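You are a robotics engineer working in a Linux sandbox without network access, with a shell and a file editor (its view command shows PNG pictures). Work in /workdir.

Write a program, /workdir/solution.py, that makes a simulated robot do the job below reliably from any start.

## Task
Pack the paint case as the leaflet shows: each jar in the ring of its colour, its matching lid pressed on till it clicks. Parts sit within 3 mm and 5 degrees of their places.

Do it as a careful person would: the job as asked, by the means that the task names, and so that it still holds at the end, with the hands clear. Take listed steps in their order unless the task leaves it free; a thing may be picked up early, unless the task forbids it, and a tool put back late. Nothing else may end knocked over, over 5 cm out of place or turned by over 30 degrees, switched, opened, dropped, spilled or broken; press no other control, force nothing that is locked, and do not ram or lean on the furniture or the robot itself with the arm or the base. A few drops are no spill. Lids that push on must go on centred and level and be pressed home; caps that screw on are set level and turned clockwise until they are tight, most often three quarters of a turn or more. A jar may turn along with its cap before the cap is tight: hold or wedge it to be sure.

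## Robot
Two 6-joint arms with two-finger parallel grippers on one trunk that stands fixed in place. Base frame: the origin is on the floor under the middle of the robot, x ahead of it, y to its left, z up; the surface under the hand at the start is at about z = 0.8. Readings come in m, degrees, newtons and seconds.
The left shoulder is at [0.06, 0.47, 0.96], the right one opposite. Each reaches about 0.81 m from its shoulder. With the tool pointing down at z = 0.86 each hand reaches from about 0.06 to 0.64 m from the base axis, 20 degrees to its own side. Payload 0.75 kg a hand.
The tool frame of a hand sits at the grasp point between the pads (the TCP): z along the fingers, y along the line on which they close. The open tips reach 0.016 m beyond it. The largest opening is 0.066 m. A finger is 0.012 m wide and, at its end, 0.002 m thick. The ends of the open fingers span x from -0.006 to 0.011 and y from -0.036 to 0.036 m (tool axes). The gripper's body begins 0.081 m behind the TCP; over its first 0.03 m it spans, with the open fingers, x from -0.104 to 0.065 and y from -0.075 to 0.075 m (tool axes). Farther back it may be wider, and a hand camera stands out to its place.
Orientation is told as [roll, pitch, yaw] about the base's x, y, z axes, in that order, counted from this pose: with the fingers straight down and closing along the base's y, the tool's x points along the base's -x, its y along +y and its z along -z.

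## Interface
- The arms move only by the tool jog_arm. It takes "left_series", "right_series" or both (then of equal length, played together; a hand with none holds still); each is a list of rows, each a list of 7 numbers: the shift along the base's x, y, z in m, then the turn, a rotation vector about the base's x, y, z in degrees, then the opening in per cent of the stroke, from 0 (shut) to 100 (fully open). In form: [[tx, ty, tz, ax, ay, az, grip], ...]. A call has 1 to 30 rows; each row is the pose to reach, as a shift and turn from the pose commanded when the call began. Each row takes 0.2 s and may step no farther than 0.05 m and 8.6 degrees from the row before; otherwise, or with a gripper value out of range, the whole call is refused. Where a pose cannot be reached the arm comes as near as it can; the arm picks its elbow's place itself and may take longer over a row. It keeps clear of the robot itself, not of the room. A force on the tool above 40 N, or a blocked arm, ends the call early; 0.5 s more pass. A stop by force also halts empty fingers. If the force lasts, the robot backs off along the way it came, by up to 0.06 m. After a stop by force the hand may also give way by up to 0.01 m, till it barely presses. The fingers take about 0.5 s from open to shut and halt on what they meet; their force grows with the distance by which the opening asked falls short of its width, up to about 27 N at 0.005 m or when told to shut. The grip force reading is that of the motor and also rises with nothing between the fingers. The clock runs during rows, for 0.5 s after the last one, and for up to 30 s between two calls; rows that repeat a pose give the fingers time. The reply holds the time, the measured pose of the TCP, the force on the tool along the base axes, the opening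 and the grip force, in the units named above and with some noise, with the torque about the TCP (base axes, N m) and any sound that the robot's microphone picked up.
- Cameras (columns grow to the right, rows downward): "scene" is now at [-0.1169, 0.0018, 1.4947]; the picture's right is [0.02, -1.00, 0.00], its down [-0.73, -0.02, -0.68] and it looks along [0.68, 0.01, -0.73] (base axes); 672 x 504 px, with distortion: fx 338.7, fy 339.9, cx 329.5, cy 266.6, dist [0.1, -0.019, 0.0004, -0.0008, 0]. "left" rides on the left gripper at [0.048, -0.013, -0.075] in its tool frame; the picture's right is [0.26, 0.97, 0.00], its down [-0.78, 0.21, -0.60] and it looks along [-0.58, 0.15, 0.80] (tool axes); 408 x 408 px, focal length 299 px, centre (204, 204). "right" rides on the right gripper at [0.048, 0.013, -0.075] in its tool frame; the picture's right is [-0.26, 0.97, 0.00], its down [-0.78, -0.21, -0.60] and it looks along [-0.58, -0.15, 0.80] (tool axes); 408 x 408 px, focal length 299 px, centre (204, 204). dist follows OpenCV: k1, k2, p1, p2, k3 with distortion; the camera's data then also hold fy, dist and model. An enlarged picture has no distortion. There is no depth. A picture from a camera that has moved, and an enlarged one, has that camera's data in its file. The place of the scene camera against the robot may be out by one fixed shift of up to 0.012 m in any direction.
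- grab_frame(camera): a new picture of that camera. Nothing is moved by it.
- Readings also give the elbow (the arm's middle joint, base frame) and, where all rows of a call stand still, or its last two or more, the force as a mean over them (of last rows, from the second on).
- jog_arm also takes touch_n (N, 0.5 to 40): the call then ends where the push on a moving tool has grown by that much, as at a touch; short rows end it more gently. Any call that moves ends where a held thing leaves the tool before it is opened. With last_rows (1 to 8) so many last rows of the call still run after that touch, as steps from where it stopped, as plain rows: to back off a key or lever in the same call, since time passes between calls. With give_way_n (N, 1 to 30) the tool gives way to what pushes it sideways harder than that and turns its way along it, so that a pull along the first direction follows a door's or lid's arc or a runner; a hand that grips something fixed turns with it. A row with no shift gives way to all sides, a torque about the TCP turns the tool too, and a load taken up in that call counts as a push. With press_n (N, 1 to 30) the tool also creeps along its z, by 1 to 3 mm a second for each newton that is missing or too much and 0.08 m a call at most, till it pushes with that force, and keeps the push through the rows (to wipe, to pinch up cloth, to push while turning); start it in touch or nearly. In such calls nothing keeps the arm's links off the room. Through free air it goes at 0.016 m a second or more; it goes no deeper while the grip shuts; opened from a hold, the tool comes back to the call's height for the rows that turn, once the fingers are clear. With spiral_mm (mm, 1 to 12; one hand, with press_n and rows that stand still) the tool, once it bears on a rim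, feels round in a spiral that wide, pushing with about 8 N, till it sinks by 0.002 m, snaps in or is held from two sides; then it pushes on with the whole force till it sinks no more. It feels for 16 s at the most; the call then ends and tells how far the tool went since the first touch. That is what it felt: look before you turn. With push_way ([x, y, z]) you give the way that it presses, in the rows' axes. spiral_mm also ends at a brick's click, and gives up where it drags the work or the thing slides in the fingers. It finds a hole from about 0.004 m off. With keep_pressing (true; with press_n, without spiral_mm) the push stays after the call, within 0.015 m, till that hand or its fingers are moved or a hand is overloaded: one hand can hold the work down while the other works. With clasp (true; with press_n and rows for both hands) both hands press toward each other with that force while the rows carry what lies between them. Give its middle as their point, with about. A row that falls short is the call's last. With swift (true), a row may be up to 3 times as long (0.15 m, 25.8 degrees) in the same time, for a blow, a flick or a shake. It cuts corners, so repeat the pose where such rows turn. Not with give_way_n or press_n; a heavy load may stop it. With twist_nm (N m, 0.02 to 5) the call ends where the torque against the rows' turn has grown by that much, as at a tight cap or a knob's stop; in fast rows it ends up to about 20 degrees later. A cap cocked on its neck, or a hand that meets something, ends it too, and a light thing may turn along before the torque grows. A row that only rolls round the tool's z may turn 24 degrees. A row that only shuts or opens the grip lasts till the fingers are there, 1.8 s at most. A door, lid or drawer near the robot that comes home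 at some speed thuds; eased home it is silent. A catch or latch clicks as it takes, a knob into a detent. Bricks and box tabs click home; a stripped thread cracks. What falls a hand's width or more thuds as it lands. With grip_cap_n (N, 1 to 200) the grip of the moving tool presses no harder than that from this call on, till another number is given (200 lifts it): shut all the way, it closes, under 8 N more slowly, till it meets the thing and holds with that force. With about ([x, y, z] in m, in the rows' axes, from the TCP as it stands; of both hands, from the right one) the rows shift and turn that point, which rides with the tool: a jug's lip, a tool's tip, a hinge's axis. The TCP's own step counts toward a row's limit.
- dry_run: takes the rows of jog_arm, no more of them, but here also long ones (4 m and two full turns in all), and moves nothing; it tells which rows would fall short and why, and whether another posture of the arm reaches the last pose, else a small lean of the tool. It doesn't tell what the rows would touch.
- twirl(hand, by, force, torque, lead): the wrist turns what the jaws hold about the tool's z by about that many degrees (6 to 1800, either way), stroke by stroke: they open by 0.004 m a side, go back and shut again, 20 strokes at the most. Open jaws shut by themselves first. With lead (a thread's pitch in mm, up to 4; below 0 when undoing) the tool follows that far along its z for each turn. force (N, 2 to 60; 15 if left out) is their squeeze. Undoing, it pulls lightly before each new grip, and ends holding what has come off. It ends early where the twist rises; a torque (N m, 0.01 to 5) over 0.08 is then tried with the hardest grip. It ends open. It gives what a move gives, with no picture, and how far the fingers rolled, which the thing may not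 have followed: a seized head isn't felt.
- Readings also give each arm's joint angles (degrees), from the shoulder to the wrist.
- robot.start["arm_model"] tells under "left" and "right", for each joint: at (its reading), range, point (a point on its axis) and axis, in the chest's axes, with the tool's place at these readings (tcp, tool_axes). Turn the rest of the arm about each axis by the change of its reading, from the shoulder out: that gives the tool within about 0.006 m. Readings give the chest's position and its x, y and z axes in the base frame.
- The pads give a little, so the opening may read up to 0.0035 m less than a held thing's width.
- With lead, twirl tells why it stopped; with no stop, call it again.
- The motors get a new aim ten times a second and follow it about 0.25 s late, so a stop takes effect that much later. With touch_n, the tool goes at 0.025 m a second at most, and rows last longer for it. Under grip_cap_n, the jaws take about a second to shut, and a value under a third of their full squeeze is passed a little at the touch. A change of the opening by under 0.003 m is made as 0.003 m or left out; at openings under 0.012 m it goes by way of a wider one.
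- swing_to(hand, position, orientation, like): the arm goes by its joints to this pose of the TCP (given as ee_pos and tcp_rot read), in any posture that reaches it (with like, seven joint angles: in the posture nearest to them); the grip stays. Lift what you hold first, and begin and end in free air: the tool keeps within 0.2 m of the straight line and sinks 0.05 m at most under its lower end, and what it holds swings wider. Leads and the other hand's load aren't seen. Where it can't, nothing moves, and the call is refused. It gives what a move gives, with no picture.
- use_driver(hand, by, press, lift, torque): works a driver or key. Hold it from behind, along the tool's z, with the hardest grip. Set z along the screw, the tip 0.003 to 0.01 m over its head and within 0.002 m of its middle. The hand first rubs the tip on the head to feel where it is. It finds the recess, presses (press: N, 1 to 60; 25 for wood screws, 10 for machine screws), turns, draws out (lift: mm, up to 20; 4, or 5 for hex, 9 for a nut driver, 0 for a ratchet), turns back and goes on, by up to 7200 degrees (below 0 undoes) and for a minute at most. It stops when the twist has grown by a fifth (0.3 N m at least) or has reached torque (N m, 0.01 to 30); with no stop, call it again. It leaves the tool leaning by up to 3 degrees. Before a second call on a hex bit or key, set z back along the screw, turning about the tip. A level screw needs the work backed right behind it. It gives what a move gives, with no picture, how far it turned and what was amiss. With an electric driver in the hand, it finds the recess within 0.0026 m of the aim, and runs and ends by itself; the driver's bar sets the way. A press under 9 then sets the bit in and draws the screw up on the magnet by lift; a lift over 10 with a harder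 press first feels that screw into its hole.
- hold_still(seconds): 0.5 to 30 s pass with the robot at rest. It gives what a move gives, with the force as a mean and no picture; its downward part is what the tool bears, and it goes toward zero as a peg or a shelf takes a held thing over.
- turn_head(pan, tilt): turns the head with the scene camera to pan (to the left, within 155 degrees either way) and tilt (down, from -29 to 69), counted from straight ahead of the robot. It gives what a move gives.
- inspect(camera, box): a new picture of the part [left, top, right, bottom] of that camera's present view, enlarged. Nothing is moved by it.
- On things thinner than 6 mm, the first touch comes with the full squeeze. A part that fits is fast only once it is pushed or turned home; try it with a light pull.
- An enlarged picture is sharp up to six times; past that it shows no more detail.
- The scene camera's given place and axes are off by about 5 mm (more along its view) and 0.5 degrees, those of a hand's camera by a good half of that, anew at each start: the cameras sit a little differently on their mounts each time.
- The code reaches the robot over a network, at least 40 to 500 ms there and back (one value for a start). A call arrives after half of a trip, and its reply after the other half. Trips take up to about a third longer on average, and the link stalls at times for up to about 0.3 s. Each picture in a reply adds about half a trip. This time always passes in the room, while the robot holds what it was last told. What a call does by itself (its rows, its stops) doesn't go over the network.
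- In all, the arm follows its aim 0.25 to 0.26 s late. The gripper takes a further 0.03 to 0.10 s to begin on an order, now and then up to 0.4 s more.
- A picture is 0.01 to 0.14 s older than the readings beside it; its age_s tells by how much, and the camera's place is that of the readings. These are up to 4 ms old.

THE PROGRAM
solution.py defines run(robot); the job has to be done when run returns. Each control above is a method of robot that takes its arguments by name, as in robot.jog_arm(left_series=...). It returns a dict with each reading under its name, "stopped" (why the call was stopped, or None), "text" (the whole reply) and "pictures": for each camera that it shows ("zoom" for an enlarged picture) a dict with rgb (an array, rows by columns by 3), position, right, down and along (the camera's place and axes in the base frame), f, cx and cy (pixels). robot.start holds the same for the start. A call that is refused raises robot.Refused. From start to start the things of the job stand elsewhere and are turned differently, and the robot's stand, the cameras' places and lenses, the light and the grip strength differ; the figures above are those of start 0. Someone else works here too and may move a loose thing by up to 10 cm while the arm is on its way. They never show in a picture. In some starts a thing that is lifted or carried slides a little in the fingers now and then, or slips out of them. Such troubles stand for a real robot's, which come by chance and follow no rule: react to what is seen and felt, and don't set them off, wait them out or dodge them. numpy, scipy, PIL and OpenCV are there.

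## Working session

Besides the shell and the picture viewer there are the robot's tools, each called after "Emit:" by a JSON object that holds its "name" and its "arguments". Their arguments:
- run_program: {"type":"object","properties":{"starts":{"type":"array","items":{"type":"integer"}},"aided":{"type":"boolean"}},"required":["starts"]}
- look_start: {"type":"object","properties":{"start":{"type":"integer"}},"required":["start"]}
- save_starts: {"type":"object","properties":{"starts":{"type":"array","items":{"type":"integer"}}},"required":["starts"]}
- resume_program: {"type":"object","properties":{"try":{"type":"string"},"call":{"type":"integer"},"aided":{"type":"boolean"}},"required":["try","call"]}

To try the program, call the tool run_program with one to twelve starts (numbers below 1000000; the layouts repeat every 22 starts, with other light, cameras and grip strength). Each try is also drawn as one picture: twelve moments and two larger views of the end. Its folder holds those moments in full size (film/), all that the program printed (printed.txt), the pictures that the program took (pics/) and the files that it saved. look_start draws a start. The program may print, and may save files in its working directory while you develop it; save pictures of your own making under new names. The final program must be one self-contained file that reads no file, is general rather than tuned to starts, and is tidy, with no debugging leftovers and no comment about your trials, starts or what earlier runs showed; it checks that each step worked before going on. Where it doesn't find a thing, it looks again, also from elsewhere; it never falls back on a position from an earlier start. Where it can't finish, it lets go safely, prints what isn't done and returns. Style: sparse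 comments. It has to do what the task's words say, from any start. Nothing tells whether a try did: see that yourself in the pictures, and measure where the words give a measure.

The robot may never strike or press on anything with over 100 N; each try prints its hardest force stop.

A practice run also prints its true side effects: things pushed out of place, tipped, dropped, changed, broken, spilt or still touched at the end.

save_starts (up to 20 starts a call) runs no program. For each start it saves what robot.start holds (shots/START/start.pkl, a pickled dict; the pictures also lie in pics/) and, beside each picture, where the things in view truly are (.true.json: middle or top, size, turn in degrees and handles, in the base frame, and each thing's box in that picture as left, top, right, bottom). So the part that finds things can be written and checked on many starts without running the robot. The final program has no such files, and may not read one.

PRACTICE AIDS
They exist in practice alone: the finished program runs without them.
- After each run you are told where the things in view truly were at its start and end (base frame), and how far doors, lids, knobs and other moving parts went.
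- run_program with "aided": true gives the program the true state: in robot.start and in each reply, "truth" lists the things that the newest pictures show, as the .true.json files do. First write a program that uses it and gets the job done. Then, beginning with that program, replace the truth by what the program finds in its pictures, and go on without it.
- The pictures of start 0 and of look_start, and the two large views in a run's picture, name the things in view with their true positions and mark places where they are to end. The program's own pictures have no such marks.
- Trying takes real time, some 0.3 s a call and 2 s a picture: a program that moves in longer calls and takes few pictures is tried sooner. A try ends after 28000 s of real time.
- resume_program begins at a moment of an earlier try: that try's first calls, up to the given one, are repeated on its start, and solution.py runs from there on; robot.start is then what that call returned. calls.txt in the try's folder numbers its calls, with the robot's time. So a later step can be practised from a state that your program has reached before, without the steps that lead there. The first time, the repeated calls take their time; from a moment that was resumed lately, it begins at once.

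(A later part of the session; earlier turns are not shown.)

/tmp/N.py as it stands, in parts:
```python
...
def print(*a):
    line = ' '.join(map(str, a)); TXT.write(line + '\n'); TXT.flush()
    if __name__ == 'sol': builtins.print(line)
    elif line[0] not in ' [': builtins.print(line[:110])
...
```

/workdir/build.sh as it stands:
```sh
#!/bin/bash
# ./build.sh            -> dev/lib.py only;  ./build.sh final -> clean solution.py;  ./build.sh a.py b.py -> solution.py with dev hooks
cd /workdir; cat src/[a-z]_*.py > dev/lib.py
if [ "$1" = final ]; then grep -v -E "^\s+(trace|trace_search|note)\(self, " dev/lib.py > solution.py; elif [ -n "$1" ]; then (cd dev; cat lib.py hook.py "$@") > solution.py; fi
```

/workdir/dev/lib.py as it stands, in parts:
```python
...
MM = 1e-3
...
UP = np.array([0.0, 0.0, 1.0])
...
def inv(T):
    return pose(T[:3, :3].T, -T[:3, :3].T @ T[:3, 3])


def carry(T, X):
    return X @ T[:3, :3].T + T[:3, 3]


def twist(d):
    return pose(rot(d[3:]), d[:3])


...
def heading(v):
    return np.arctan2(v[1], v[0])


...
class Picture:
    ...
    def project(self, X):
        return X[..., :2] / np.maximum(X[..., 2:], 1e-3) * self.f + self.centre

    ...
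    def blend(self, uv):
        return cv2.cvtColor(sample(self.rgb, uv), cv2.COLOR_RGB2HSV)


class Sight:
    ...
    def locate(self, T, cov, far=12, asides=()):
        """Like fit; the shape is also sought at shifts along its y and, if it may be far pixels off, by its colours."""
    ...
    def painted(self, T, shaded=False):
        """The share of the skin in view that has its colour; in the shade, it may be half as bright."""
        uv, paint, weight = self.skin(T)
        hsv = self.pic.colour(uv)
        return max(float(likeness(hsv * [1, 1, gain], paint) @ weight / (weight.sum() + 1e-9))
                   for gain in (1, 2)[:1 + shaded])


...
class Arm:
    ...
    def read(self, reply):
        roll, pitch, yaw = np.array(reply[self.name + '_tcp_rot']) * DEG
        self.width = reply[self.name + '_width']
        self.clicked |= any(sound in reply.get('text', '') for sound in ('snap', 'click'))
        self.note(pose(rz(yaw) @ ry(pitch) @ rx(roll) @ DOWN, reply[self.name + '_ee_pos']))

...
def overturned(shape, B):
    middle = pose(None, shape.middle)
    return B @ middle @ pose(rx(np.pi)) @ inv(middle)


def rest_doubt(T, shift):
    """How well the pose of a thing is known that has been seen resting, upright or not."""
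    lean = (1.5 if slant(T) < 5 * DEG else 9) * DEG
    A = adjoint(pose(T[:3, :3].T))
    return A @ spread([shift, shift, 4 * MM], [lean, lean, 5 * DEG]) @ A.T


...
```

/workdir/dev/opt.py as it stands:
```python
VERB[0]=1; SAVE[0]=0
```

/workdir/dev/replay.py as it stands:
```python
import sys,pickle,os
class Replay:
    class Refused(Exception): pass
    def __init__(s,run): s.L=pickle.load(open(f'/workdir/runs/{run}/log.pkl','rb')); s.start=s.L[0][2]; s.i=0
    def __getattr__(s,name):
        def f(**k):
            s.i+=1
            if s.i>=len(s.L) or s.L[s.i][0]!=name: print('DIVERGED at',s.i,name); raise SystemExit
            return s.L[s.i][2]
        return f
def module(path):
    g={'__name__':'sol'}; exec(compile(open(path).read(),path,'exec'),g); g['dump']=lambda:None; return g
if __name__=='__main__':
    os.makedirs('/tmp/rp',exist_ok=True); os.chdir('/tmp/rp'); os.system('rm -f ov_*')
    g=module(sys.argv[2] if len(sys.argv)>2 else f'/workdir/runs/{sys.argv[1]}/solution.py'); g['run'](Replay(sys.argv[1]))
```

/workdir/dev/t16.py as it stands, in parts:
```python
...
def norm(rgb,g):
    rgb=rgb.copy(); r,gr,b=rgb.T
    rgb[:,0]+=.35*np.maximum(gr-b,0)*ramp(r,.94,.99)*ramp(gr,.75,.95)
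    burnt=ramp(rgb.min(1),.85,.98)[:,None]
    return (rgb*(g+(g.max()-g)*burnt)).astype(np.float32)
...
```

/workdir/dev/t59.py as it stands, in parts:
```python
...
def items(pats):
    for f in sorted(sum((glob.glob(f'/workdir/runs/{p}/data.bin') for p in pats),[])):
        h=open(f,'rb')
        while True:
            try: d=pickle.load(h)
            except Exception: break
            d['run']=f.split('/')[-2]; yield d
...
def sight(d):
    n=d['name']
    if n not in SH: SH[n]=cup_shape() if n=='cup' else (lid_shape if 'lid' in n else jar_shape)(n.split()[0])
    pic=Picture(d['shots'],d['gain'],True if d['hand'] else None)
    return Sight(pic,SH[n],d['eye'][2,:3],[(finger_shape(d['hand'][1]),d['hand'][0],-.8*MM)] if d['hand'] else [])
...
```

```bash
cd /workdir && sed -n 1,330p src/j_job.py
```

```text
# ---------------------------------------------------------------- the job

STEPS = [['pale divider'], ['dark divider'], ['muller'], ['bottle'], ['cup'], ['soap'],
         [c + ' jar' for c in RINGS], [c + ' lid' for c in RINGS]]
LID_SEAT = 37
# Heights above its place at which a part can catch on the way down, in mm.
CATCHES = {'pale divider': [RIM - FLOOR], 'dark divider': [40, RIM - FLOOR, 20], 'tool': [40],
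           'jar': [INSERT - FLOOR], 'lid': [46 - LID_SEAT]}


class Lost(Trouble):
    """A thing is not where it was believed to be."""


class Aim:
    """Where to try next to get a thing in, given where it has caught so far."""
    GRID = np.mgrid[-16:17, -16:17].reshape(2, -1).T * .25 * MM

    def __init__(self, place, play):
        self.place, self.play, self.drift = place, play, np.zeros(2)
        away = np.hypot(*self.GRID.T) / MM
        self.odds = np.exp(-away ** 2) + .15 * np.exp(-(away / 2.5) ** 2)

    def at(self, height):
        return shifted(self.place(), np.r_[self.GRID[self.odds.argmax()] - self.drift, height])

    def missed(self, B):
        miss = (B - self.place())[:2, 3]
        self.drift = np.clip(self.drift + .3 * (miss - self.GRID[self.odds.argmax()]), -MM, MM)
        self.odds = self.odds * (1 - .8 * np.exp(-((self.GRID - miss) ** 2).sum(1) / self.play ** 2))


class Packer(Cell):
    def __init__(self, robot):
        super().__init__(robot)
        self.route, self.origin, self.outlook, self.leeway = None, None, 0, 1.9 * MM
        self.mishaps = Trouble, robot.Refused, ValueError, IndexError, cv2.error

    def jar_of(self, thing):
        return [self.things[thing.name.replace('lid', 'jar')]] if thing.kind == 'lid' else []

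    def mate(self, thing):
        """The part in the case that a thing has to fit onto, if any."""
        mates = [self.things['pale divider']] if thing.name == 'dark divider' else self.jar_of(thing)
        return [t for t in mates if t.holder is self.case]

    def goal(self, thing):
        """Where a thing belongs. It goes by its mate, once that stands in the case."""
        word = thing.name.split()[0]
        xy = (CROSSING, 0) if thing.kind == 'divider' else BAYS.get(word) or RINGS[word]
        place = np.r_[xy, FLOOR + LID_SEAT * (thing.kind == 'lid')] * MM
        for mate in self.mate(thing):
            off = carry(mate.value, UP * mate.shape.hi[2] * .9)[:2] - place[:2]
            share, most = (1, 1.2 * MM) if thing.kind == 'lid' else (.7, .6 * MM)
            place[:2] += np.clip(share * off, -most, most)
        return self.case.pose @ pose(rz(np.pi / 2 * (word == 'dark')), place)

    def misfit(self, thing):
        """How far a thing is from its place: sideways, upward and in angle."""
        E = inv(self.goal(thing)) @ thing.pose
        shift = carry(E, thing.shape.middle) - thing.shape.middle
        yaw = wrap(heading(E[:, 0]) * thing.turns) / max(thing.turns, 1)
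        return np.hypot(*shift[:2]), shift[2], np.hypot(tilt(E), yaw)

    def placed(self, thing):
        if not thing.known or thing.holder in self.arms:
            return False
        aside, above, askew = self.misfit(thing)
        if thing.kind == 'lid':
            return aside < 3 * MM and above < 6 * MM and askew < 9 * DEG
        return (aside < (self.leeway if thing.kind == 'tool' else 2.6 * MM)
                and above < (3 if thing.kind == 'divider' else 5) * MM and askew < 4.5 * DEG)

    def done(self, thing):
        if thing.kind == 'lid':
            return thing.fast and thing.known and self.misfit(thing)[0] < 8 * MM
        return thing.fast or self.placed(thing)

    def snap(self, lid, clicked):
        for thing in [lid] + self.jar_of(lid):
            thing.fast = clicked

    # ------------------------------------------------------------ looking

    def begin(self):
        for arm in self.arms:
            self.calibrate(self.picture([self.robot.start['pictures'][arm.name]], arm))
            self.park(arm)
        for tilt_down in (50, 56, 44):
            self.aim_head(0, tilt_down)
            self.survey()
            if self.find_case():
                break
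        else:
            raise Trouble('the case was not found')
        self.balance(self.map)
        self.draw_map(self.map.shots)
        self.outset = self.map.thumbnail()
        self.take_stock(anew=False)
        for arm in self.arms:
            self.get_bearings(arm)
        for thing in self.things.values():
            if thing.grips and (not thing.known or self.doubtful(thing)):
                self.attempt(self.seek, thing)

    def aim_head(self, pan, tilt_down):
        self.robot.turn_head(pan=pan, tilt=tilt_down)
        self.overview = self.robot.grab_frame(camera='scene')['pictures']['scene']
        self.head.reset(camera_pose(self.overview), spread(8 * MM, .4 * DEG))

    def get_bearings(self, arm):
        """Learns the errors of an arm from views of the case."""
        sightings = 0
        for yaw in (15, 65, 40, -10, 90):
            point = carry(self.case.pose, np.array([-40 + 20 * arm.side, 0, INSERT]) * MM)
            pic = self.view(arm, point, arm.side * yaw * DEG)
            sightings += bool(self.observe(pic, self.case)[0])
            if sightings == 2:
                self.balance(pic)
                return self.park(arm)
        raise Trouble(f'the {arm.name} camera does not show the case')

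    def lose(self, thing):
        """Forgets where a thing is; if it was near its place, it may well be in it."""
        near = gap(thing.pose, self.goal(thing))[0] < .08
        thing.forget()
        thing.hints = [self.goal(thing)] * int(near)

    def doubtful(self, thing):
        return not thing.checked and (not thing.upright or thing.last is not None)

    def seek(self, thing):
        """Looks for a thing with the hands' cameras: where it seems to be, where it was, and along the table."""
        if thing.known:
            thing.hints, thing.holder, thing.known = [thing.pose] + thing.hints, None, False
        stray, spots = self.straying(thing), []
        along = [self.case.pose @ pose(None, (u, v, 0)) for u in (-.27, .25, -.42, .38, 0) for v in (-.06, .07)]
        likely = [B[:2, 3] for B in thing.hints] + ([] if thing.last is None else [thing.last])
        for xy in likely + [B[:2, 3] for B in sorted(along, key=stray)]:
            if all(np.linalg.norm(xy - other) > 50 * MM for other in spots):
                spots.append(xy)
        for xy in spots[:1] + spots:
            arm = self.arms[int(xy[1] < 0)]
            self.park(self.other(arm))
            self.outlook = (self.outlook + 50) % 110
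            if self.search(self.view(arm, np.r_[xy, TABLE + .02], arm.side * (self.outlook - 30) * DEG), thing):
                return
        thing.refuted += [B[:2, 3] for B in thing.hints[:1]]
        raise Lost(f'the {thing.name} was not found')

    def look(self, arm, thing, scene=True):
        """Checks the case and a thing in or over it, with the hand's camera and from above."""
        things = [self.case] + [mate for mate in self.mate(thing) if thing.holder is arm] + [thing]
        self.case.loosen([.2 * MM, .2 * MM, 0], [0, 0, .05 * DEG])
        if thing.holder is arm:
            thing.fade(1, self.slip(thing) * .1 ** 2)
        verdicts = [self.observe(self.hand_picture(arm), *things)]
        if scene or not all(verdicts[0]):
            verdicts.append(self.observe(self.scene_picture(thing.pose[:3, 3], .11), *things))
        if not any(v[0] for v in verdicts):
            raise Lost('the case is not where it was')
        if not any(v[-1] for v in verdicts):
            if thing.holder is not arm:
                self.lose(thing)
            raise Lost(f'the {thing.name} is not to be seen')

    # ------------------------------------------------------------ taking

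    def plan(self, thing):
        terrain = self.terrain(thing, *self.jar_of(thing))
        stops = [(self.goal(thing), 0)]
        route = Route(self.arms, thing, stops, terrain)
        held = thing.holder in self.arms
        if thing.kind != 'divider' and (route.next_stop(thing.holder) if held else route.start())[0] > RELAY + 1:
            if not held:
                self.survey()
            spots = self.spare_spots(thing, terrain, tilt(thing.pose) > 40 * DEG)
            route = Route(self.arms, thing, stops + spots, terrain)
        return route

    def spare_spots(self, thing, terrain, lying):
        """Poses on free wood in which a thing can be set down for a while, each with its cost."""
        reach = thing.shape.hi[0] + (12 if lying else 8) * MM
        u, v = np.mgrid[-.5:.51:.02, -.135:.1:.015].reshape(2, -1)
        outside = (abs(u) > .17 + reach) | (abs(v) > .085 + reach)
        rim = reach * np.array([rz(a)[0] for a in np.arange(12) * np.pi / 6])
        free = [(self.roughness(X[:2], reach + 6 * MM) + 2 * (terrain.far[terrain.cell(X + rim)] > 0).mean(), X[:2])
                for X in carry(self.case.pose, np.c_[u, v, 0 * u][outside])
                if not terrain.wide[terrain.cell(X + rim)].any()]
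        spots = []
        for rough, xy in sorted(free, key=lambda f: f[0]):
            if rough < 1 and all(np.linalg.norm(xy - other) > 45 * MM for _, other in spots):
                spots.append((rough, xy))
        turns = [rz(heading(self.case.pose[:, 0]) + k * np.pi / 6) for k in range(3 if thing.turns else 1)]
        turns += [rz(k * np.pi / 4) @ rx(np.pi / 2) for k in range(8 * lying)]
        return [(resting(thing.shape, R, xy, TABLE), RELAY + rough) for rough, xy in spots[:30] for R in turns]

    def sight_for_grasp(self, arm, thing, number):
        """Sees a thing with the hand's camera and gives the tool's pose for a grasp of it."""
        pic = self.hand_picture(arm)
        near = [t for t in self.known(thing) if t.grips and not t.holder and gap(t.pose, thing.pose)[0] < .075]
        thing.fade(1, self.slip(thing) * .2 ** 2)
        if not self.observe(pic, thing, *near)[0]:
            thing.shunned.append(arm.pose)
            thing.forget(refuted=not thing.checked)
            raise Lost(f'the {thing.name} is not where it was')
        if thing.upright or slant(thing.pose) < 6 * DEG:
            pivot, up = pose(None, thing.shape.middle * (1.8 if thing.kind == 'divider' else 1)), thing.pose[2, :3]
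            thing.value = thing.value @ pivot @ pose(aligning(UP * np.sign(up[2]), up)) @ inv(pivot)
        costs, tools = rate(arm, thing, thing.pose, TAKE, self.terrain(thing, *self.jar_of(thing)))
        turns = np.array([gap(T, arm.pose)[1] for T in tools[number]])
        spin = np.argmin(costs[number] + 3 * turns)
        if costs[number, spin] > NEVER or turns[spin] > 45 * DEG:
            raise Trouble(f'the {thing.name} has to be taken in another way')
        return tools[number, spin]

    def approach(self, arm, thing, T, stages):
        """Brings the fingers to some millimetres short of a grasp, stage by stage, and notes what they bump into."""
        for short in stages:
            arm.straight(backed(T, short * MM), (8 if short > 20 else 5 if short else 2) * MM, free=short > 0)
            lag = (T - arm.pose)[:3, 3] @ T[:3, 2] - short * MM
            note(self, 'lag', thing, arm, short, lag)
            if lag > (5.5 if short == 0 and len(thing.bumps) < 4 else 8.5) * MM:
                thing.bumps.append(carry(arm.pose, hand_points(arm.width)[:16]))
                thing.shunned += [T] * (short > 0)
                thing.loosen(2 * MM, 3 * DEG)
                raise Trouble(f'something is in the way of the fingers at the {thing.name}')

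    def fetch(self, thing):
        self.route = self.plan(thing)
        cost, arm, number = self.route.start()
        grasp = thing.grips[number]
        note(self, 'fetch', thing, arm, cost, grasp)
        if cost > 2 * CROWDED and not thing.checked:
            return self.seek(thing)
        if cost > BLOCKED:
            thing.forget(refuted=True)
            raise Lost(f'the {thing.name} is out of reach')
        self.park(self.other(arm))
        costs, tools = rate(arm, thing, thing.pose, TAKE, self.route.terrain)
        arm.grip = min(grasp.width + 2 * TAKE, OPEN)
        self.hover(arm, backed(tools[number, costs[number].argmin()], 60 * MM))
        self.approach(arm, thing, self.sight_for_grasp(arm, thing, number), (50, 39, 28) if cost > CROWDED else (28,))
        T = self.sight_for_grasp(arm, thing, number)
        self.approach(arm, thing, T, (18, 6, 0))
        note(self, 'grasp', thing, arm, T)
        if not arm.grips(grasp.width):
            empty = arm.width < arm.grip + 1.5 * MM
            arm.squeeze(grasp.width + 2 * TAKE)
            thing.shunned.append(T)
            if empty:
                thing.forget(refuted=True)
                raise Lost(f'the fingers found no {thing.name}')
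            thing.loosen(3 * MM, 5 * DEG)
            raise Trouble(f'the fingers did not close well on the {thing.name}')
        self.origin = T @ inv(grasp.tool)
        overhung = not thing.holder and self.route.terrain.far[self.route.terrain.cell(T[:3, 3])] > TABLE + .098
        self.take(arm, thing, self.origin)
        arm.straight(raised(backed(arm.pose, 30 * MM), 15 * MM) if overhung else raised(arm.pose, 45 * MM), 5 * MM)
        self.check_hold(arm)
        thing.bumps = []
        thing.fade(1, self.slip(thing) * .3 ** 2)
        self.observe(self.hand_picture(arm), thing)

    def take(self, arm, thing, B):
        thing.put(B, spread(1 * MM, 1.2 * DEG), arm)
        thing.fast, thing.home = False, B if thing.home is None else thing.home
        arm.load, arm.hold, arm.tries = thing, arm.width, 0
        arm.anchor(arm.slack)

    def hand_over(self, giver):
        """Passes a fallen thing to the other hand, which takes it in the proper way."""
        thing, taker = giver.load, self.other(giver)
        for first in (True, False):
            B, tool, width = self.route.meeting(giver, taker)
            note(self, 'meeting', thing, giver, B, tool)
            self.travel(giver, B @ inv(thing.value))
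            self.check_hold(giver)
            if not first or thing.kind != 'divider' or self.check_notch(giver):
                break
        taker.grip = min(width + 2 * PASSING, OPEN)
        self.travel(taker, backed(thing.pose @ tool, 60 * MM))
        try:
            for short in (30, 15, 0):
                if not self.observe(self.hand_picture(taker), thing)[0]:
                    raise Trouble(f'the {taker.name} camera does not show the {thing.name}')
                taker.straight(backed(thing.pose @ tool, short * MM), 5 * MM)
            if not taker.grips(width):
                raise Trouble(f'the {taker.name} hand has missed the {thing.name}')
            giver.load = None
            self.take(taker, thing, taker.pose @ inv(tool))
        finally:
            thing.shunned += [taker.pose] * (not taker.load)
            empty = giver if taker.load else taker
            empty.squeeze(empty.width + 3 * TAKE)
            empty.anchor(empty.slack)
            empty.straight(backed(empty.pose, 60 * MM), 6 * MM)
            self.park(empty)
        self.check_hold(taker)
        thing.fade(1, self.slip(thing) * .3 ** 2)
        self.observe(self.hand_picture(taker), thing)

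    def check_notch(self, arm):
        """Tells if the held divider's notch is where it is believed to be; if not, puts the belief right."""
        thing, lead = arm.load, 0
        for pic in self.hand_picture(arm), self.scene_picture(carry(thing.pose, thing.shape.middle), .09):
            thing.fade(1, self.slip(thing) * .3 ** 2)
            self.observe(pic, thing)
            T = inv(self.eye(pic)[0]) @ thing.pose
            sight = self.sight(pic, thing, T)
            lead += sight.notched(T) - sight.notched(overturned(thing.shape, T))
            note(self, 'notch', thing, arm, lead)
        if lead < 0:
            thing.put(overturned(thing.shape, thing.pose), spread(1 * MM, 1.2 * DEG), arm)
        return lead >= 0

    def check_hold(self, arm):
        thing = arm.load
        if arm.width < max(arm.hold - 6 * MM, arm.grip + 1.5 * MM):
            arm.load = None
            self.lose(thing)
            raise Lost(f'the {thing.name} has slipped from the fingers')

    # ------------------------------------------------------------ putting

    def deliver(self, arm):
        thing = arm.load
        cost, stop, spin = self.route.next_stop(arm)
```

```bash
cd /workdir && sed -n 331,650p src/j_job.py
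```

```text
        if cost > NEVER or stop == 0 and cost > RELAY + 2:
            self.route = self.plan(thing)
            cost, stop, spin = self.route.next_stop(arm)
        note(self, 'deliver', thing, arm, cost, stop)
        arm.tries += 1
        weary = arm.tries > 3 and thing.kind != 'divider'
        if cost > self.route.by_hand[self.arms.index(arm)] and not weary:
            self.hand_over(arm)
        elif cost > NEVER or weary:
            self.put_aside(arm)
            raise Trouble(f'the {thing.name} has to be taken in another way')
        elif stop == 0:
            self.insert(arm, lambda: self.goal(thing) @ spin)
        else:
            self.set_down(arm, self.route.stops[stop][0] @ spin)

    def carry_to(self, arm, B, step=2.5 * MM, free=False):
        """Moves the held thing straight to a pose; returns how far above that it stays."""
        arm.straight(B @ inv(arm.load.value), step, free)
        self.check_hold(arm)
        return arm.load.pose[2, 3] - B[2, 3]

    def arrive(self, arm, B):
        arm.follow(arm.run_up(B @ inv(arm.load.value), -UP, 8 * MM))
        self.check_hold(arm)

    def set_down(self, arm, B, doubt=BOARD + 4 * MM):
        thing = arm.load
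        self.travel(arm, raised(B, doubt + 18 * MM) @ inv(thing.value))
        self.check_hold(arm)
        self.observe(self.hand_picture(arm), self.case, thing)
        self.observe(self.scene_picture(thing.pose[:3, 3], .11), thing)
        self.arrive(arm, raised(B, doubt + 3 * MM))
        self.sink(arm, lambda: B, doubt)
        self.release(arm, None)
        if not self.observe(self.hand_picture(arm), thing)[0]:
            thing.forget()
            thing.hints = [B]
            raise Lost(f'the {thing.name} has not stayed where it was set down')

    def put_aside(self, arm):
        """Sets the held thing down on free wood or where it came from, even if it hangs lower than it seems to."""
        thing, terrain = arm.load, self.terrain()
        stops = [(self.origin, RELAY + 1)] + self.spare_spots(thing, terrain, True)
        cost, stop, spin = best_stop(arm, stops, terrain)
        for doubt in (12, 45, 90):
            if arm.load and cost < NEVER:
                self.attempt(self.set_down, arm, stops[stop][0] @ spin, doubt * MM)

    def insert(self, arm, place):
        thing = arm.load
        aim = Aim(place, (.9 if thing.kind == 'divider' else 1.3) * MM)
        catches = np.array(CATCHES.get(thing.name) or CATCHES[thing.kind]) * MM
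        self.travel(arm, aim.at(catches[0] + 14 * MM) @ inv(thing.value))
        self.check_hold(arm)
        self.look(arm, thing)
        arm.clicked = False
        for attempt in range(12):
            self.arrive(arm, aim.at(catches[0] + 4 * MM))
            if thing.kind == 'divider' or attempt % 2 == 0:
                self.look(arm, thing)
            if self.enter(arm, aim, catches):
                break
            self.carry_to(arm, raised(thing.pose, catches[0] + 6 * MM - self.misfit(thing)[1]), 4 * MM)
        else:
            thing.shunned.append(arm.pose)
            raise Trouble(f'the {thing.name} does not go in')
        if thing.kind == 'lid':
            self.press(arm, 3, lambda: self.misfit(thing)[1])
        elif thing.kind == 'tool':
            self.centre(arm, place)
        else:
            self.sink(arm, place)
        self.release(arm, self.case)
        if thing.kind == 'lid':
            thing.put(raised(place(), 1.5 * MM), spread([.7 * MM, .7 * MM, 1.5 * MM], 2 * DEG), self.case)
            self.snap(thing, arm.clicked)
        elif thing.kind == 'tool':
            B = thing.pose
            standing = pose(aligning(B[:3, 2], UP) @ B[:3, :3], np.r_[B[:2, 3], place()[2, 3]])
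            thing.put(standing, spread([1.3 * MM, 1.3 * MM, .3 * MM], [.3 * DEG, .3 * DEG, 1.5 * DEG]), self.case)
        self.look(arm, thing, scene=False)
        note(self, 'placed', thing, arm)

    def enter(self, arm, aim, catches):
        """Lowers the held thing gently past each edge on which it can catch; tells if it got by them all."""
        thing = arm.load
        self.arrive(arm, aim.at(catches[0] + 3 * MM))
        note(self, 'ready', thing, arm)
        for number, catch in enumerate(catches):
            # The dark divider's last catch is the notch; a miss there says nothing about the grooves.
            aim, tries = (copy.copy(aim), 6) if number == 2 else (aim, 1)
            for again in range(tries):
                if again or self.misfit(thing)[1] > catch + 7 * MM:
                    self.carry_to(arm, aim.at(catch + 3 * MM), free=True)
                stuck = self.carry_to(arm, aim.at(catch - 3.5 * MM)) > 2 * MM
                note(self, 'peck', thing, arm, catch, stuck)
                if not stuck or arm.clicked:
                    break
                aim.missed(thing.pose)
            else:
                return False
            if thing.kind == 'divider' and catch < 30 * MM:
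                thing.fade(1, self.slip(thing) * .2 ** 2)
                self.look(arm, thing)
                ends = carry(thing.pose, np.outer([-1, 1], [thing.shape.hi[0], 0, 0]))[:, 2]
                note(self, 'ends', thing, arm, ends - aim.at(catch)[2, 3])
                if ends.max() > aim.at(catch)[2, 3] - 1 * MM:
                    return False
        return True

    def sink(self, arm, place, doubt=4 * MM):
        """Lowers the held thing until it stands on ground that is no more than doubt above its place."""
        thing = arm.load
        target = height = thing.pose[2, 3] - place()[2, 3]
        while True:
            target = max(target - 14 * MM, doubt - MM) if target > doubt + MM else target - 3 * MM
            lag, before = self.carry_to(arm, raised(place(), target)), height
            height = target + lag
            borne = lag > 1.2 * MM and (height < 1.5 * MM or before - height < .8 * MM)
            if height < doubt and borne or height < -5 * MM:
                break
            if lag > 10 * MM:
                raise Trouble(f'the {thing.name} is caught on the way down')
            if thing.kind == 'tool' and height > doubt + 3 * MM and before - height > 3 * MM:
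                arm.anchor(arm.slack)
                target = height
        note(self, 'sunk', thing, arm)

    def centre(self, arm, place):
        """Sets a tool down until it stands in the middle of its compartment."""
        thing, drift = arm.load, np.zeros(3)
        for tolerance in np.array([1, 1.1, 1.2, 1.4, 1.6, np.inf]) * MM:
            self.sink(arm, lambda: shifted(place(), -drift))
            drift[:2] += .4 * (thing.pose - place())[:2, 3]
            thing.fade(1, self.slip(thing) * .3 ** 2)
            self.observe(self.hand_picture(arm), thing)
            note(self, 'foot', thing, arm)
            if np.hypot(*(thing.pose - place())[:2, 3]) < tolerance:
                return
            for height in (5, 4):
                self.carry_to(arm, shifted(raised(place(), height * MM), -drift), free=True)

    def press(self, arm, most, above):
        """Pushes a lid straight down, harder and harder until it clicks, and eases off again."""
        start, lead, relaxed = arm.pose, np.zeros(6), arm.give(1)
        for force in range(3, most + 1, 4):
            if arm.clicked or above() < -3.5 * MM:
                break
            upright = arm.solve(raised(start, arm.pose[2, 3] - start[2, 3]))[0]
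            lead += .6 * (upright - arm.q)
            aim = upright + lead + arm.give(force)
            reply = arm.jog([(arm.aim + aim) / 2, aim])
            note(self, 'press', arm.load, arm, force, above(), start, reply)
            if reply['stopped']:
                return
        aim = arm.q + relaxed
        arm.jog([arm.aim + (aim - arm.aim) * k / 3 for k in (1, 2, 3)])
        arm.slack = relaxed

    def press_home(self, lid):
        """Presses a lid that lies on its jar with the shut fingertips."""
        top = carry(lid.pose, UP * lid.shape.hi[2])
        turns = [pointing(yaw, lean) for yaw in np.arange(24) * np.pi / 12 for lean in np.arange(5) * 11 * DEG]
        tools = np.array([pose(R, top - R @ FINGERTIP) for R in turns])
        terrain = self.terrain(lid, *self.jar_of(lid))
        costs = np.array([ease(arm, tools, 0, terrain, TABLE) for arm in self.arms]) + reluctance(lid, tools)
        a, k = np.unravel_index(costs.argmin(), costs.shape)
        arm, R = self.arms[a], turns[k]
        self.park(self.other(arm))
        arm.grip = 0
        self.hover(arm, raised(tools[k], 25 * MM))
        self.look(arm, lid)
        T = pose(R, carry(lid.pose, UP * lid.shape.hi[2]) - R @ FINGERTIP)
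        for _ in range(2):
            arm.follow(arm.run_up(raised(T, 5 * MM), -UP, 8 * MM))
        arm.clicked = False
        arm.straight(raised(T, -1 * MM), 2 * MM, free=False)
        self.press(arm, 39, lambda: arm.pose[2, 3] - T[2, 3] + 4 * MM)
        arm.straight(raised(arm.pose, 30 * MM), 6 * MM)
        self.snap(lid, arm.clicked)
        lid.loosen(1 * MM, 2 * DEG)
        self.look(arm, lid)
        note(self, 'pressed', lid, arm)
        if not lid.fast:
            lid.shunned.append(T)
            raise Trouble(f'the {lid.name} has not clicked')

    def release(self, arm, holder):
        thing = arm.load
        thing.put(thing.pose, spread(1 * MM, 1.5 * DEG), holder)
        arm.load, thing.checked = None, True
        arm.squeeze(arm.width + 2 * LET_GO + 1.5 * MM)
        arm.anchor(arm.slack)
        arm.straight(raised(backed(arm.pose, 20 * MM), 30 * MM), 6 * MM)

    # ------------------------------------------------------------ the whole

    def attempt(self, step, *arguments):
        """Takes a step. If it goes wrong, gets the hands clear, looks at the table if need be, and gives False."""
        try:
            step(*arguments)
            return True
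        except self.mishaps as trouble:
            print(trouble)
            lost = isinstance(trouble, Lost)
        for arm in self.arms:
            try:
                if arm.pose[2, 3] < TABLE + .12:
                    arm.anchor(0 * arm.slack)
                    arm.straight(raised(arm.pose, 50 * MM), 6 * MM)
                if arm.load:
                    self.check_hold(arm)
            except self.mishaps:
                lost = True
        try:
            if lost:
                self.take_stock()
        except self.mishaps as trouble:
            print(trouble)
        return False

    def advance(self, thing):
        if not self.case.known:
            self.take_stock()
        elif thing.holder in self.arms:
            self.deliver(thing.holder)
        elif not thing.known or self.doubtful(thing):
            self.seek(thing)
        elif self.placed(thing):
            self.press_home(thing)
        else:
            self.fetch(thing)

    def pack(self, thing):
        troubles = 0
        for _ in range(40):
            if self.done(thing) or troubles > 11:
                break
            troubles += (not self.attempt(self.advance, thing)) * (1 if thing.known else 3)
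        if thing.holder in self.arms:
            self.attempt(self.put_aside, thing.holder)

    def easiest(self, things):
        """Of things that may go in any order: one with room around it, far places first."""
        def rank(thing):
            if not thing.known:
                return 2, 0
            route = Route(self.arms, thing, [(self.goal(thing), 0)], self.terrain(thing, *self.jar_of(thing)))
            picks = min(rate(arm, thing, thing.pose, TAKE, route.terrain)[0].min() for arm in self.arms)
            return int(picks > CROWDED or tilt(thing.pose) > 40 * DEG), -route.held.min()
        return min(things, key=rank) if len(things) > 1 else things[0]

    def pack_all(self):
        for step in STEPS:
            things = [self.things[name] for name in step]
            things = [t for t in things if all(self.done(jar) for jar in self.jar_of(t))]
            while things := [t for t in things if not self.done(t)]:
                thing = self.easiest(things)
                self.pack(thing)
                things.remove(thing)
                if thing.kind == 'divider':
                    thing.fast = self.done(thing)
                if thing.holder in self.arms or thing.kind == 'divider' and not thing.fast:
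                    return
            if step == ['soap']:
                self.attempt(self.review)
                for thing in self.things.values():
                    if thing.kind == 'tool' and thing.holder is self.case:
                        self.pack(thing)
                self.leeway = 2.7 * MM

    def review(self):
        """Looks over all that is in the case, from above and with a hand's camera."""
        for arm in self.arms:
            self.park(arm)
        packed = [t for t in self.known() if t.holder is self.case and (t.kind == 'lid' or not t.fast)]
        for thing in packed:
            thing.loosen([.6 * MM, .6 * MM, .3 * MM], [.4 * DEG, .4 * DEG, .6 * DEG])
        self.case.loosen([1 * MM, 1 * MM, 0], [0, 0, .3 * DEG])
        verdicts = [self.observe(self.scene_picture(raised(self.case.pose, .03)[:3, 3], .19), self.case, *packed)]
        for arm, u in zip(self.arms, (-62, CROSSING)):
            point = carry(self.case.pose, np.array([u, 0, RIM]) * MM)
            if any(gap(t.pose, pose(None, point))[0] < .08 for t in packed):
                verdicts.append(self.observe(self.view(arm, point, arm.side * 30 * DEG), self.case, *packed))
                self.park(arm)
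        for thing, *seen in list(zip([self.case] + packed, *verdicts))[1:]:
            note(self, 'review', thing, self.arms[0])
            if False in seen and True not in seen:
                self.lose(thing)

    def undone(self):
        return [name for step in STEPS for name in step if not self.done(self.things[name])]

    def work(self):
        self.begin()
        for _ in range(3):
            self.pack_all()
            if any(arm.load for arm in self.arms):
                break
            self.attempt(self.review)
            if not self.undone():
                break


def run(robot):
    packer = Packer(robot)
    for step in [packer.work] + [functools.partial(packer.park, arm) for arm in packer.arms]:
        try:
            step()
        except packer.mishaps as trouble:
            print(trouble)
    print('Not done: ' + ', '.join(packer.undone()) if packer.undone() else 'The case is packed.')
```

```bash
cd /workdir && ./build.sh opt.py && cp solution.py /tmp/N.py && python3 dev/t59.py "lid down" '044_*' | tail -5
```

```text
(no output)
```

View /tmp/m.jpg

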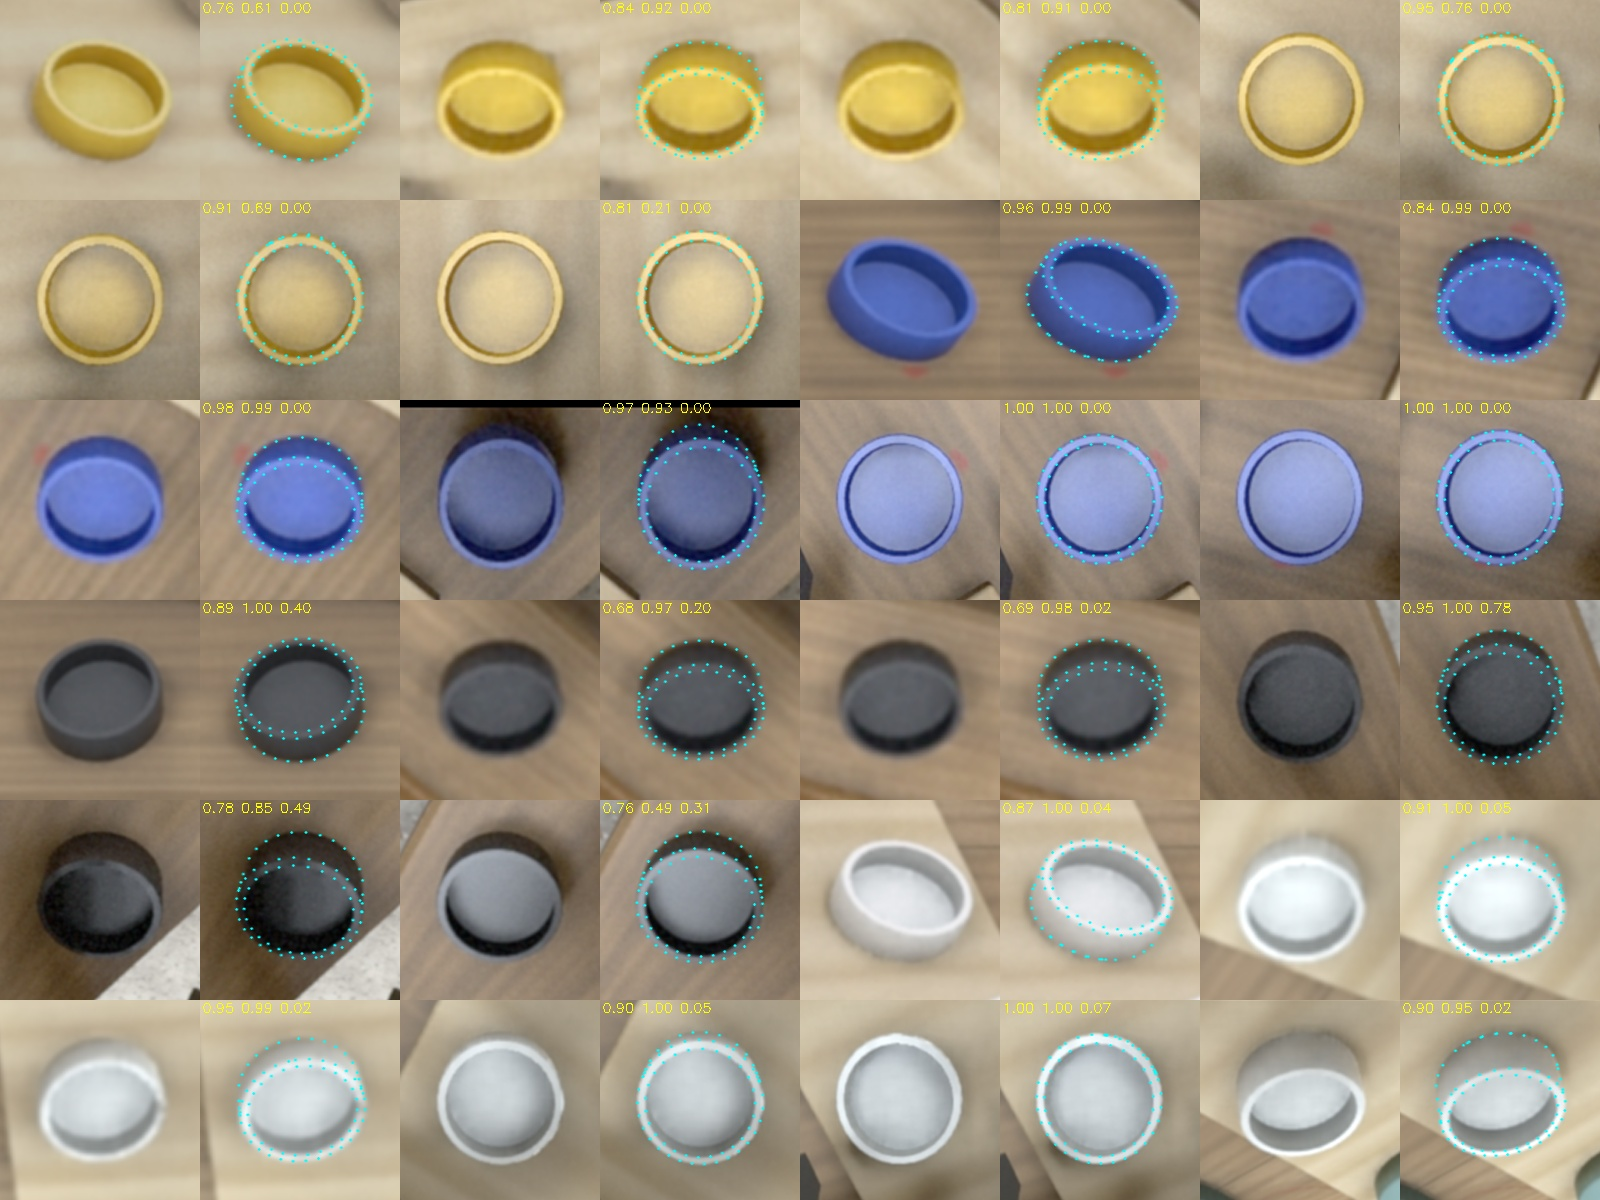

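```bash
cd /workdir && cat > dev/t60.py <<'EOF'
"hollow measure on lid data"
import sys; sys.argv=sys.argv[:1]+sys.argv[1:]
exec(open('/workdir/dev/t59.py').read().split("if __name__")[0])
def hollow(s,T):
    eye=inv(T)[:3,3]
    if eye[2]>s.shape.middle[2]:
        T=overturned(s.shape,T); eye=inv(T)[:3,3]
    a=heading(-eye)+np.linspace(-.9,.9,15)
    out=np.c_[np.cos(a),np.sin(a),0*a]
    def V(r,z):
        P=out*r*MM+UP*z*MM
        uv=s.pic.project(carry(T,P))
        return s.pic.blend(uv)[:,2]+.02
    wall=np.min([V(16.5,z) for z in (3,5,7)],0); floor=V(14,10); rim=np.max([V(r,0) for r in (17,17.7)],0)
    oblique=np.degrees(np.arctan2(np.hypot(*eye[:2]),-eye[2]))
    px=s.pic.f/np.linalg.norm(eye)*MM
    return np.median(wall/floor),np.median(wall/rim),oblique,px
rows=[]
for d in items(['043_*','044_*']):
    if 'lid' not in d['name'] or 'unseen' in d['tag']: continue
    s=sight(d); r=[]
    for T in (d['T'],overturned(s.shape,d['T'])):
        dd,_,sh=s.locate(T,rest_doubt(d['eye']@T,2*MM),np.inf); T=T@twist(dd)
        r.append((sh,s.painted(T))+hollow(s,T))
    print(f"{d['run'][2:]} {d['name']:10s} {d['tag']:9s} t{d['tilt']:4.0f}", *[' '.join(f'{v:5.2f}' for v in x[:4])+' |' for x in r], f'obl {r[0][4]:.0f} px {r[0][5]:.1f}')
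EOF
python3 dev/t60.py | sort -k4,5 | awk '{print}' | head -150
```

```text
Traceback (most recent call last):
  File "/workdir/dev/t60.py", line 24, in <module>
    r.append((sh,s.painted(T))+hollow(s,T))
                               ~~~~~~^^^^^
  File "/workdir/dev/t60.py", line 14, in hollow
    wall=np.min([V(16.5,z) for z in (3,5,7)],0); floor=V(14,10); rim=np.max([V(r,0) for r in (17,17.7)],0)
                 ~^^^^^^^^
  File "/workdir/dev/t60.py", line 13, in V
    return s.pic.blend(uv)[:,2]+.02
           ~~~~~~~~~~~^^^^
  File "/tmp/N.py", line 588, in blend
    return cv2.cvtColor(sample(self.rgb, uv), cv2.COLOR_RGB2HSV)
           ~~~~~~~~~~~~^^^^^^^^^^^^^^^^^^^^^^^^^^^^^^^^^^^^^^^^^
cv2.error: OpenCV(4.12.0) /io/opencv/modules/imgproc/src/color.simd_helpers.hpp:92: error: (-15:Bad number of channels) in function 'cv::impl::{anonymous}::CvtHelper<VScn, VDcn, VDepth, sizePolicy>::CvtHelper(cv::InputArray, cv::OutputArray, int) [with VScn = cv::impl::{anonymous}::Set<3, 4>; VDcn = cv::impl::{anonymous}::Set<3>; VDepth = cv::impl::{anonymous}::Set<0, 5>; cv::impl::{anonymous}::SizePolicy sizePolicy = cv::impl::<unnamed>::NONE; cv::InputArray = const cv::_InputArray&; cv::OutputArray = const cv::_OutputArray&]'
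> Invalid number of channels in input image:
>     'VScn::contains(scn)'
> where
>     'scn' is 1
```

```bash
cd /workdir && sed -i 's/s.pic.blend(uv)\[:,2\]+.02/sample(s.pic.rgb,uv).mean(1)+.02/' dev/t60.py && python3 dev/t60.py | sort -k4,5 | head -170
```

```text
3_start2024 red lid    up far    t   0  0.81  0.94  0.99  0.82 |  0.66  0.82  1.00  0.92 | obl 39 px 1.1
3_start2024 red lid    up far    t   0  0.87  0.95  0.99  0.84 |  0.71  0.85  1.00  0.93 | obl 36 px 1.2
3_start2024 red lid    up map    t   0  0.82  0.95  0.99  0.82 |  0.72  0.84  1.00  0.97 | obl 45 px 1.4
3_start2024 red lid    up near   t   0  0.85  0.97  0.96  1.03 |  0.68  1.00  0.95  1.03 | obl 10 px 2.6
3_start2024 red lid    up near   t   0  0.89  0.95  0.99  1.00 |  0.67  0.93  1.00  0.99 | obl 13 px 2.1
3_start2024 red lid    up near   t   0  0.90  0.85  1.03  0.97 |  0.66  0.90  1.03  0.98 | obl 7 px 2.1
3_start2025 white lid  down far  t 180  0.87  0.75  0.60  0.48 |  0.76  0.60  0.62  0.50 | obl 37 px 1.2
3_start2025 white lid  down far  t 180  0.88  0.81  0.57  0.47 |  0.78  0.95  0.58  0.48 | obl 35 px 1.2
3_start2025 white lid  down map  t 180  0.91  1.00  0.64  0.64 |  0.79  1.00  0.63  0.64 | obl 35 px 1.3
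3_start2025 white lid  down near t 180  0.70  0.97  0.72  1.14 |  0.67  0.99  0.63  0.91 | obl 16 px 2.1
3_start2025 white lid  down near t 180  0.91  0.53  0.54  0.35 |  0.79  1.00  0.58  0.35 | obl 17 px 2.0
3_start2025 white lid  down near t 180  0.95  0.98  0.51  0.26 |  0.83  0.89  0.62  0.28 | obl 29 px 2.0
3_start2025 white lid  up far    t   0  0.69  0.93  1.00  1.05 |  0.52  0.80  1.00  1.00 | obl 37 px 1.2
3_start2025 white lid  up far    t   0  0.73  0.95  0.99  1.05 |  0.58  0.85  0.99  1.01 | obl 32 px 1.2
3_start2025 white lid  up map    t   0  0.85  0.96  1.00  1.04 |  0.67  0.90  1.00  1.01 | obl 41 px 1.2
3_start2025 white lid  up near   t   0  0.66  1.00  1.06  0.98 |  0.58  1.00  1.06  0.98 | obl 17 px 2.1
3_start2025 white lid  up near   t   0  0.75  0.94  1.01  1.00 |  0.55  0.84  1.02  0.99 | obl 31 px 2.1
3_start2025 white lid  up near   t   0  0.79  0.96  0.92  1.03 |  0.62  0.84  0.93  1.03 | obl 37 px 2.5
3_start2025 yellow lid down far  t 180  0.82  0.94  0.52  0.37 |  0.90  0.96  0.50  0.63 | obl 35 px 1.2
3_start2025 yellow lid down far  t 180  0.83  0.99  0.50  0.42 |  0.94  0.99  0.49  0.63 | obl 41 px 1.1
3_start2025 yellow lid down map  t 180  0.97  0.85  0.54  0.45 |  0.91  0.98  0.52  0.58 | obl 39 px 1.3
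3_start2025 yellow lid down near t 180  0.62  0.49  0.76  1.76 |  0.48  0.53  0.74  1.87 | obl 8 px 1.9
3_start2025 yellow lid down near t 180  0.94  0.71  0.60  0.47 |  0.67  0.92  0.79  1.26 | obl 8 px 1.8
3_start2025 yellow lid down near t 180  0.96  0.84  0.39  0.29 |  0.79  0.96  0.42  0.29 | obl 25 px 2.0
3_start2025 yellow lid up far    t   0  0.84  0.98  0.99  0.98 |  0.67  0.95  0.99  0.98 | obl 30 px 1.2
3_start2025 yellow lid up far    t   0  0.87  0.99  1.00  0.98 |  0.69  0.97  0.99  0.97 | obl 32 px 1.2
3_start2025 yellow lid up map    t   0  0.86  0.98  0.99  1.00 |  0.69  0.94  0.99  0.99 | obl 37 px 1.2
3_start2025 yellow lid up near   t   0  0.80  1.00  1.00  1.00 |  0.60  0.98  1.00  1.00 | obl 14 px 2.1
3_start2025 yellow lid up near   t   0  0.85  0.99  0.96  0.98 |  0.76  0.96  0.96  1.00 | obl 38 px 2.1
3_start2025 yellow lid up near   t   0  0.86  0.99  0.98  1.00 |  0.63  1.00  0.98  1.00 | obl 6 px 2.4Traceback (most recent call last):
  File "/workdir/dev/t60.py", line 25, in <module>
    print(f"{d['run'][2:]} {d['name']:10s} {d['tag']:9s} t{d['tilt']:4.0f}", *[' '.join(f'{v:5.2f}' for v in x[:4])+' |' for x in r], f'obl {r[0][4]:.0f} px {r[0][5]:.1f}')
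                                                          ^^^^^^^^^^^^^^^^
TypeError: unsupported format string passed to NoneType.__format__
```

```bash
cd /workdir && sed -i "s/ t{d\['tilt'\]:4.0f}//" dev/t60.py && python3 dev/t60.py | sort -k4,5 | cut -c1-3,8- > /tmp/t60.txt; wc -l /tmp/t60.txt; echo; echo "UP worst wall/floor:"; grep " up " /tmp/t60.txt | awk '{m=$8<$13?$8:$13; print m, $0}' | sort -n | head -8; echo "DOWN:"; grep " down " /tmp/t60.txt | awk '{m=$8>$13?$8:$13; print m, $0}' | sort -nr | head -32
```

```text
156 /tmp/t60.txt

UP worst wall/floor:
0.90 3_s2029 red lid    up near    0.90  0.99  0.92  1.01 |  0.68  1.00  0.90  1.01 | obl 10 px 2.2
0.92 3_s2025 white lid  up near    0.79  0.96  0.92  1.03 |  0.62  0.84  0.93  1.03 | obl 37 px 2.5
0.94 3_s2025 black lid  up near    0.84  0.99  0.94  0.96 |  0.65  0.96  0.94  1.02 | obl 18 px 2.0
0.94 3_s2030 black lid  up near    0.84  0.98  0.94  0.86 |  0.63  0.96  0.95  1.01 | obl 30 px 2.5
0.95 3_s2024 red lid    up near    0.85  0.97  0.96  1.03 |  0.68  1.00  0.95  1.03 | obl 10 px 2.6
0.96 3_s2025 yellow lid up near    0.85  0.99  0.96  0.98 |  0.76  0.96  0.96  1.00 | obl 38 px 2.1
0.98 3_s2025 black lid  up far     0.83  0.96  0.99  0.58 |  0.67  0.86  0.98  0.80 | obl 41 px 1.1
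0.98 3_s2025 yellow lid up near    0.86  0.99  0.98  1.00 |  0.63  1.00  0.98  1.00 | obl 6 px 2.4
DOWN:
0.91 4_s2029 green lid  down near  0.97  0.82  0.42  0.35 |  0.72  0.46  0.91  1.41 | obl 4 px 2.1
0.88 4_s2030 green lid  down near  0.99  0.73  0.46  0.44 |  0.69  0.29  0.88  1.58 | obl 7 px 2.0
0.86 4_s2029 yellow lid down near  0.80  0.37  0.52  0.43 |  0.57  0.87  0.86  1.49 | obl 7 px 2.0
0.86 4_s2029 red lid    down near  1.00  1.00  0.85  0.41 |  0.70  0.86  0.86  0.41 | obl 6 px 2.0
0.86 4_s2024 yellow lid down near  0.75  0.61  0.86  1.38 |  0.58  0.67  0.82  1.16 | obl 4 px 2.0
0.81 4_s2029 red lid    down near  1.00  1.00  0.53  0.48 |  0.76  0.99  0.81  1.33 | obl 5 px 2.0
0.81 4_s2027 red lid    down near  0.99  0.97  0.80  0.55 |  0.72  0.80  0.81  0.85 | obl 15 px 2.6
0.79 3_s2025 yellow lid down near  0.94  0.71  0.60  0.47 |  0.67  0.92  0.79  1.26 | obl 8 px 1.8
0.76 3_s2025 yellow lid down near  0.62  0.49  0.76  1.76 |  0.48  0.53  0.74  1.87 | obl 8 px 1.9
0.75 4_s2029 green lid  down near  0.98  0.98  0.72  0.50 |  0.78  0.98  0.75  0.49 | obl 20 px 2.4
0.75 4_s2027 white lid  down near  1.00  1.00  0.74  0.55 |  0.74  1.00  0.75  0.55 | obl 10 px 2.5
0.72 3_s2025 white lid  down near  0.70  0.97  0.72  1.14 |  0.67  0.99  0.63  0.91 | obl 16 px 2.1
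0.69 4_s2031 yellow lid down near  0.82  0.47  0.56  0.48 |  0.58  0.85  0.69  1.01 | obl 8 px 2.1
0.64 4_s2031 yellow lid down near  0.91  0.77  0.50  0.40 |  0.66  0.97  0.64  1.22 | obl 14 px 2.4
0.64 3_s2025 white lid  down map   0.91  1.00  0.64  0.64 |  0.79  1.00  0.63  0.64 | obl 35 px 1.3
0.63 4_s2027 white lid  down near  0.90  1.00  0.60  0.45 |  0.71  0.93  0.63  0.44 | obl 19 px 2.2
0.62 3_s2025 white lid  down near  0.95  0.98  0.51  0.26 |  0.83  0.89  0.62  0.28 | obl 29 px 2.0
0.62 3_s2025 white lid  down far   0.87  0.75  0.60  0.48 |  0.76  0.60  0.62  0.50 | obl 37 px 1.2
0.61 4_s2029 yellow lid down near  0.99  1.00  0.58  0.34 |  0.82  0.90  0.61  0.34 | obl 24 px 1.7
0.60 4_s2024 blue lid   down near  0.99  1.00  0.29  0.27 |  0.74  1.00  0.60  1.08 | obl 7 px 2.3
0.59 4_s2024 yellow lid down near  0.96  0.67  0.59  0.49 |  0.71  0.90  0.58  0.63 | obl 8 px 2.0
0.58 4_s2027 white lid  down map   0.87  1.00  0.54  0.46 |  0.84  1.00  0.58  0.48 | obl 45 px 1.5
0.58 3_s2025 white lid  down near  0.91  0.53  0.54  0.35 |  0.79  1.00  0.58  0.35 | obl 17 px 2.0
0.58 3_s2025 white lid  down far   0.88  0.81  0.57  0.47 |  0.78  0.95  0.58  0.48 | obl 35 px 1.2
0.57 4_s2027 white lid  down far   0.94  0.99  0.57  0.49 |  0.90  0.97  0.53  0.73 | obl 36 px 1.1
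0.56 4_s2029 yellow lid down map   0.84  0.84  0.56  0.44 |  0.88  0.98  0.53  0.57 | obl 45 px 1.2
0.55 4_s2031 blue lid   down near  1.00  1.00  0.55  0.48 |  0.68  0.99  0.53  0.47 | obl 6 px 2.1
0.55 4_s2030 yellow lid down map   0.92  1.00  0.54  0.41 |  0.80  0.99  0.55  0.40 | obl 45 px 1.4
0.55 4_s2030 yellow lid down far   0.81  1.00  0.49  0.54 |  0.89  0.97  0.55  0.79 | obl 35 px 1.0
0.54 3_s2025 yellow lid down map   0.97  0.85  0.54  0.45 |  0.91  0.98  0.52  0.58 | obl 39 px 1.3
0.53 4_s2031 yellow lid down map   0.84  0.99  0.53  0.44 |  0.90  0.99  0.50  0.53 | obl 42 px 1.3
0.52 4_s2031 blue lid   down near  0.97  1.00  0.51  0.44 |  0.77  1.00  0.52  0.42 | obl 12 px 1.8
```

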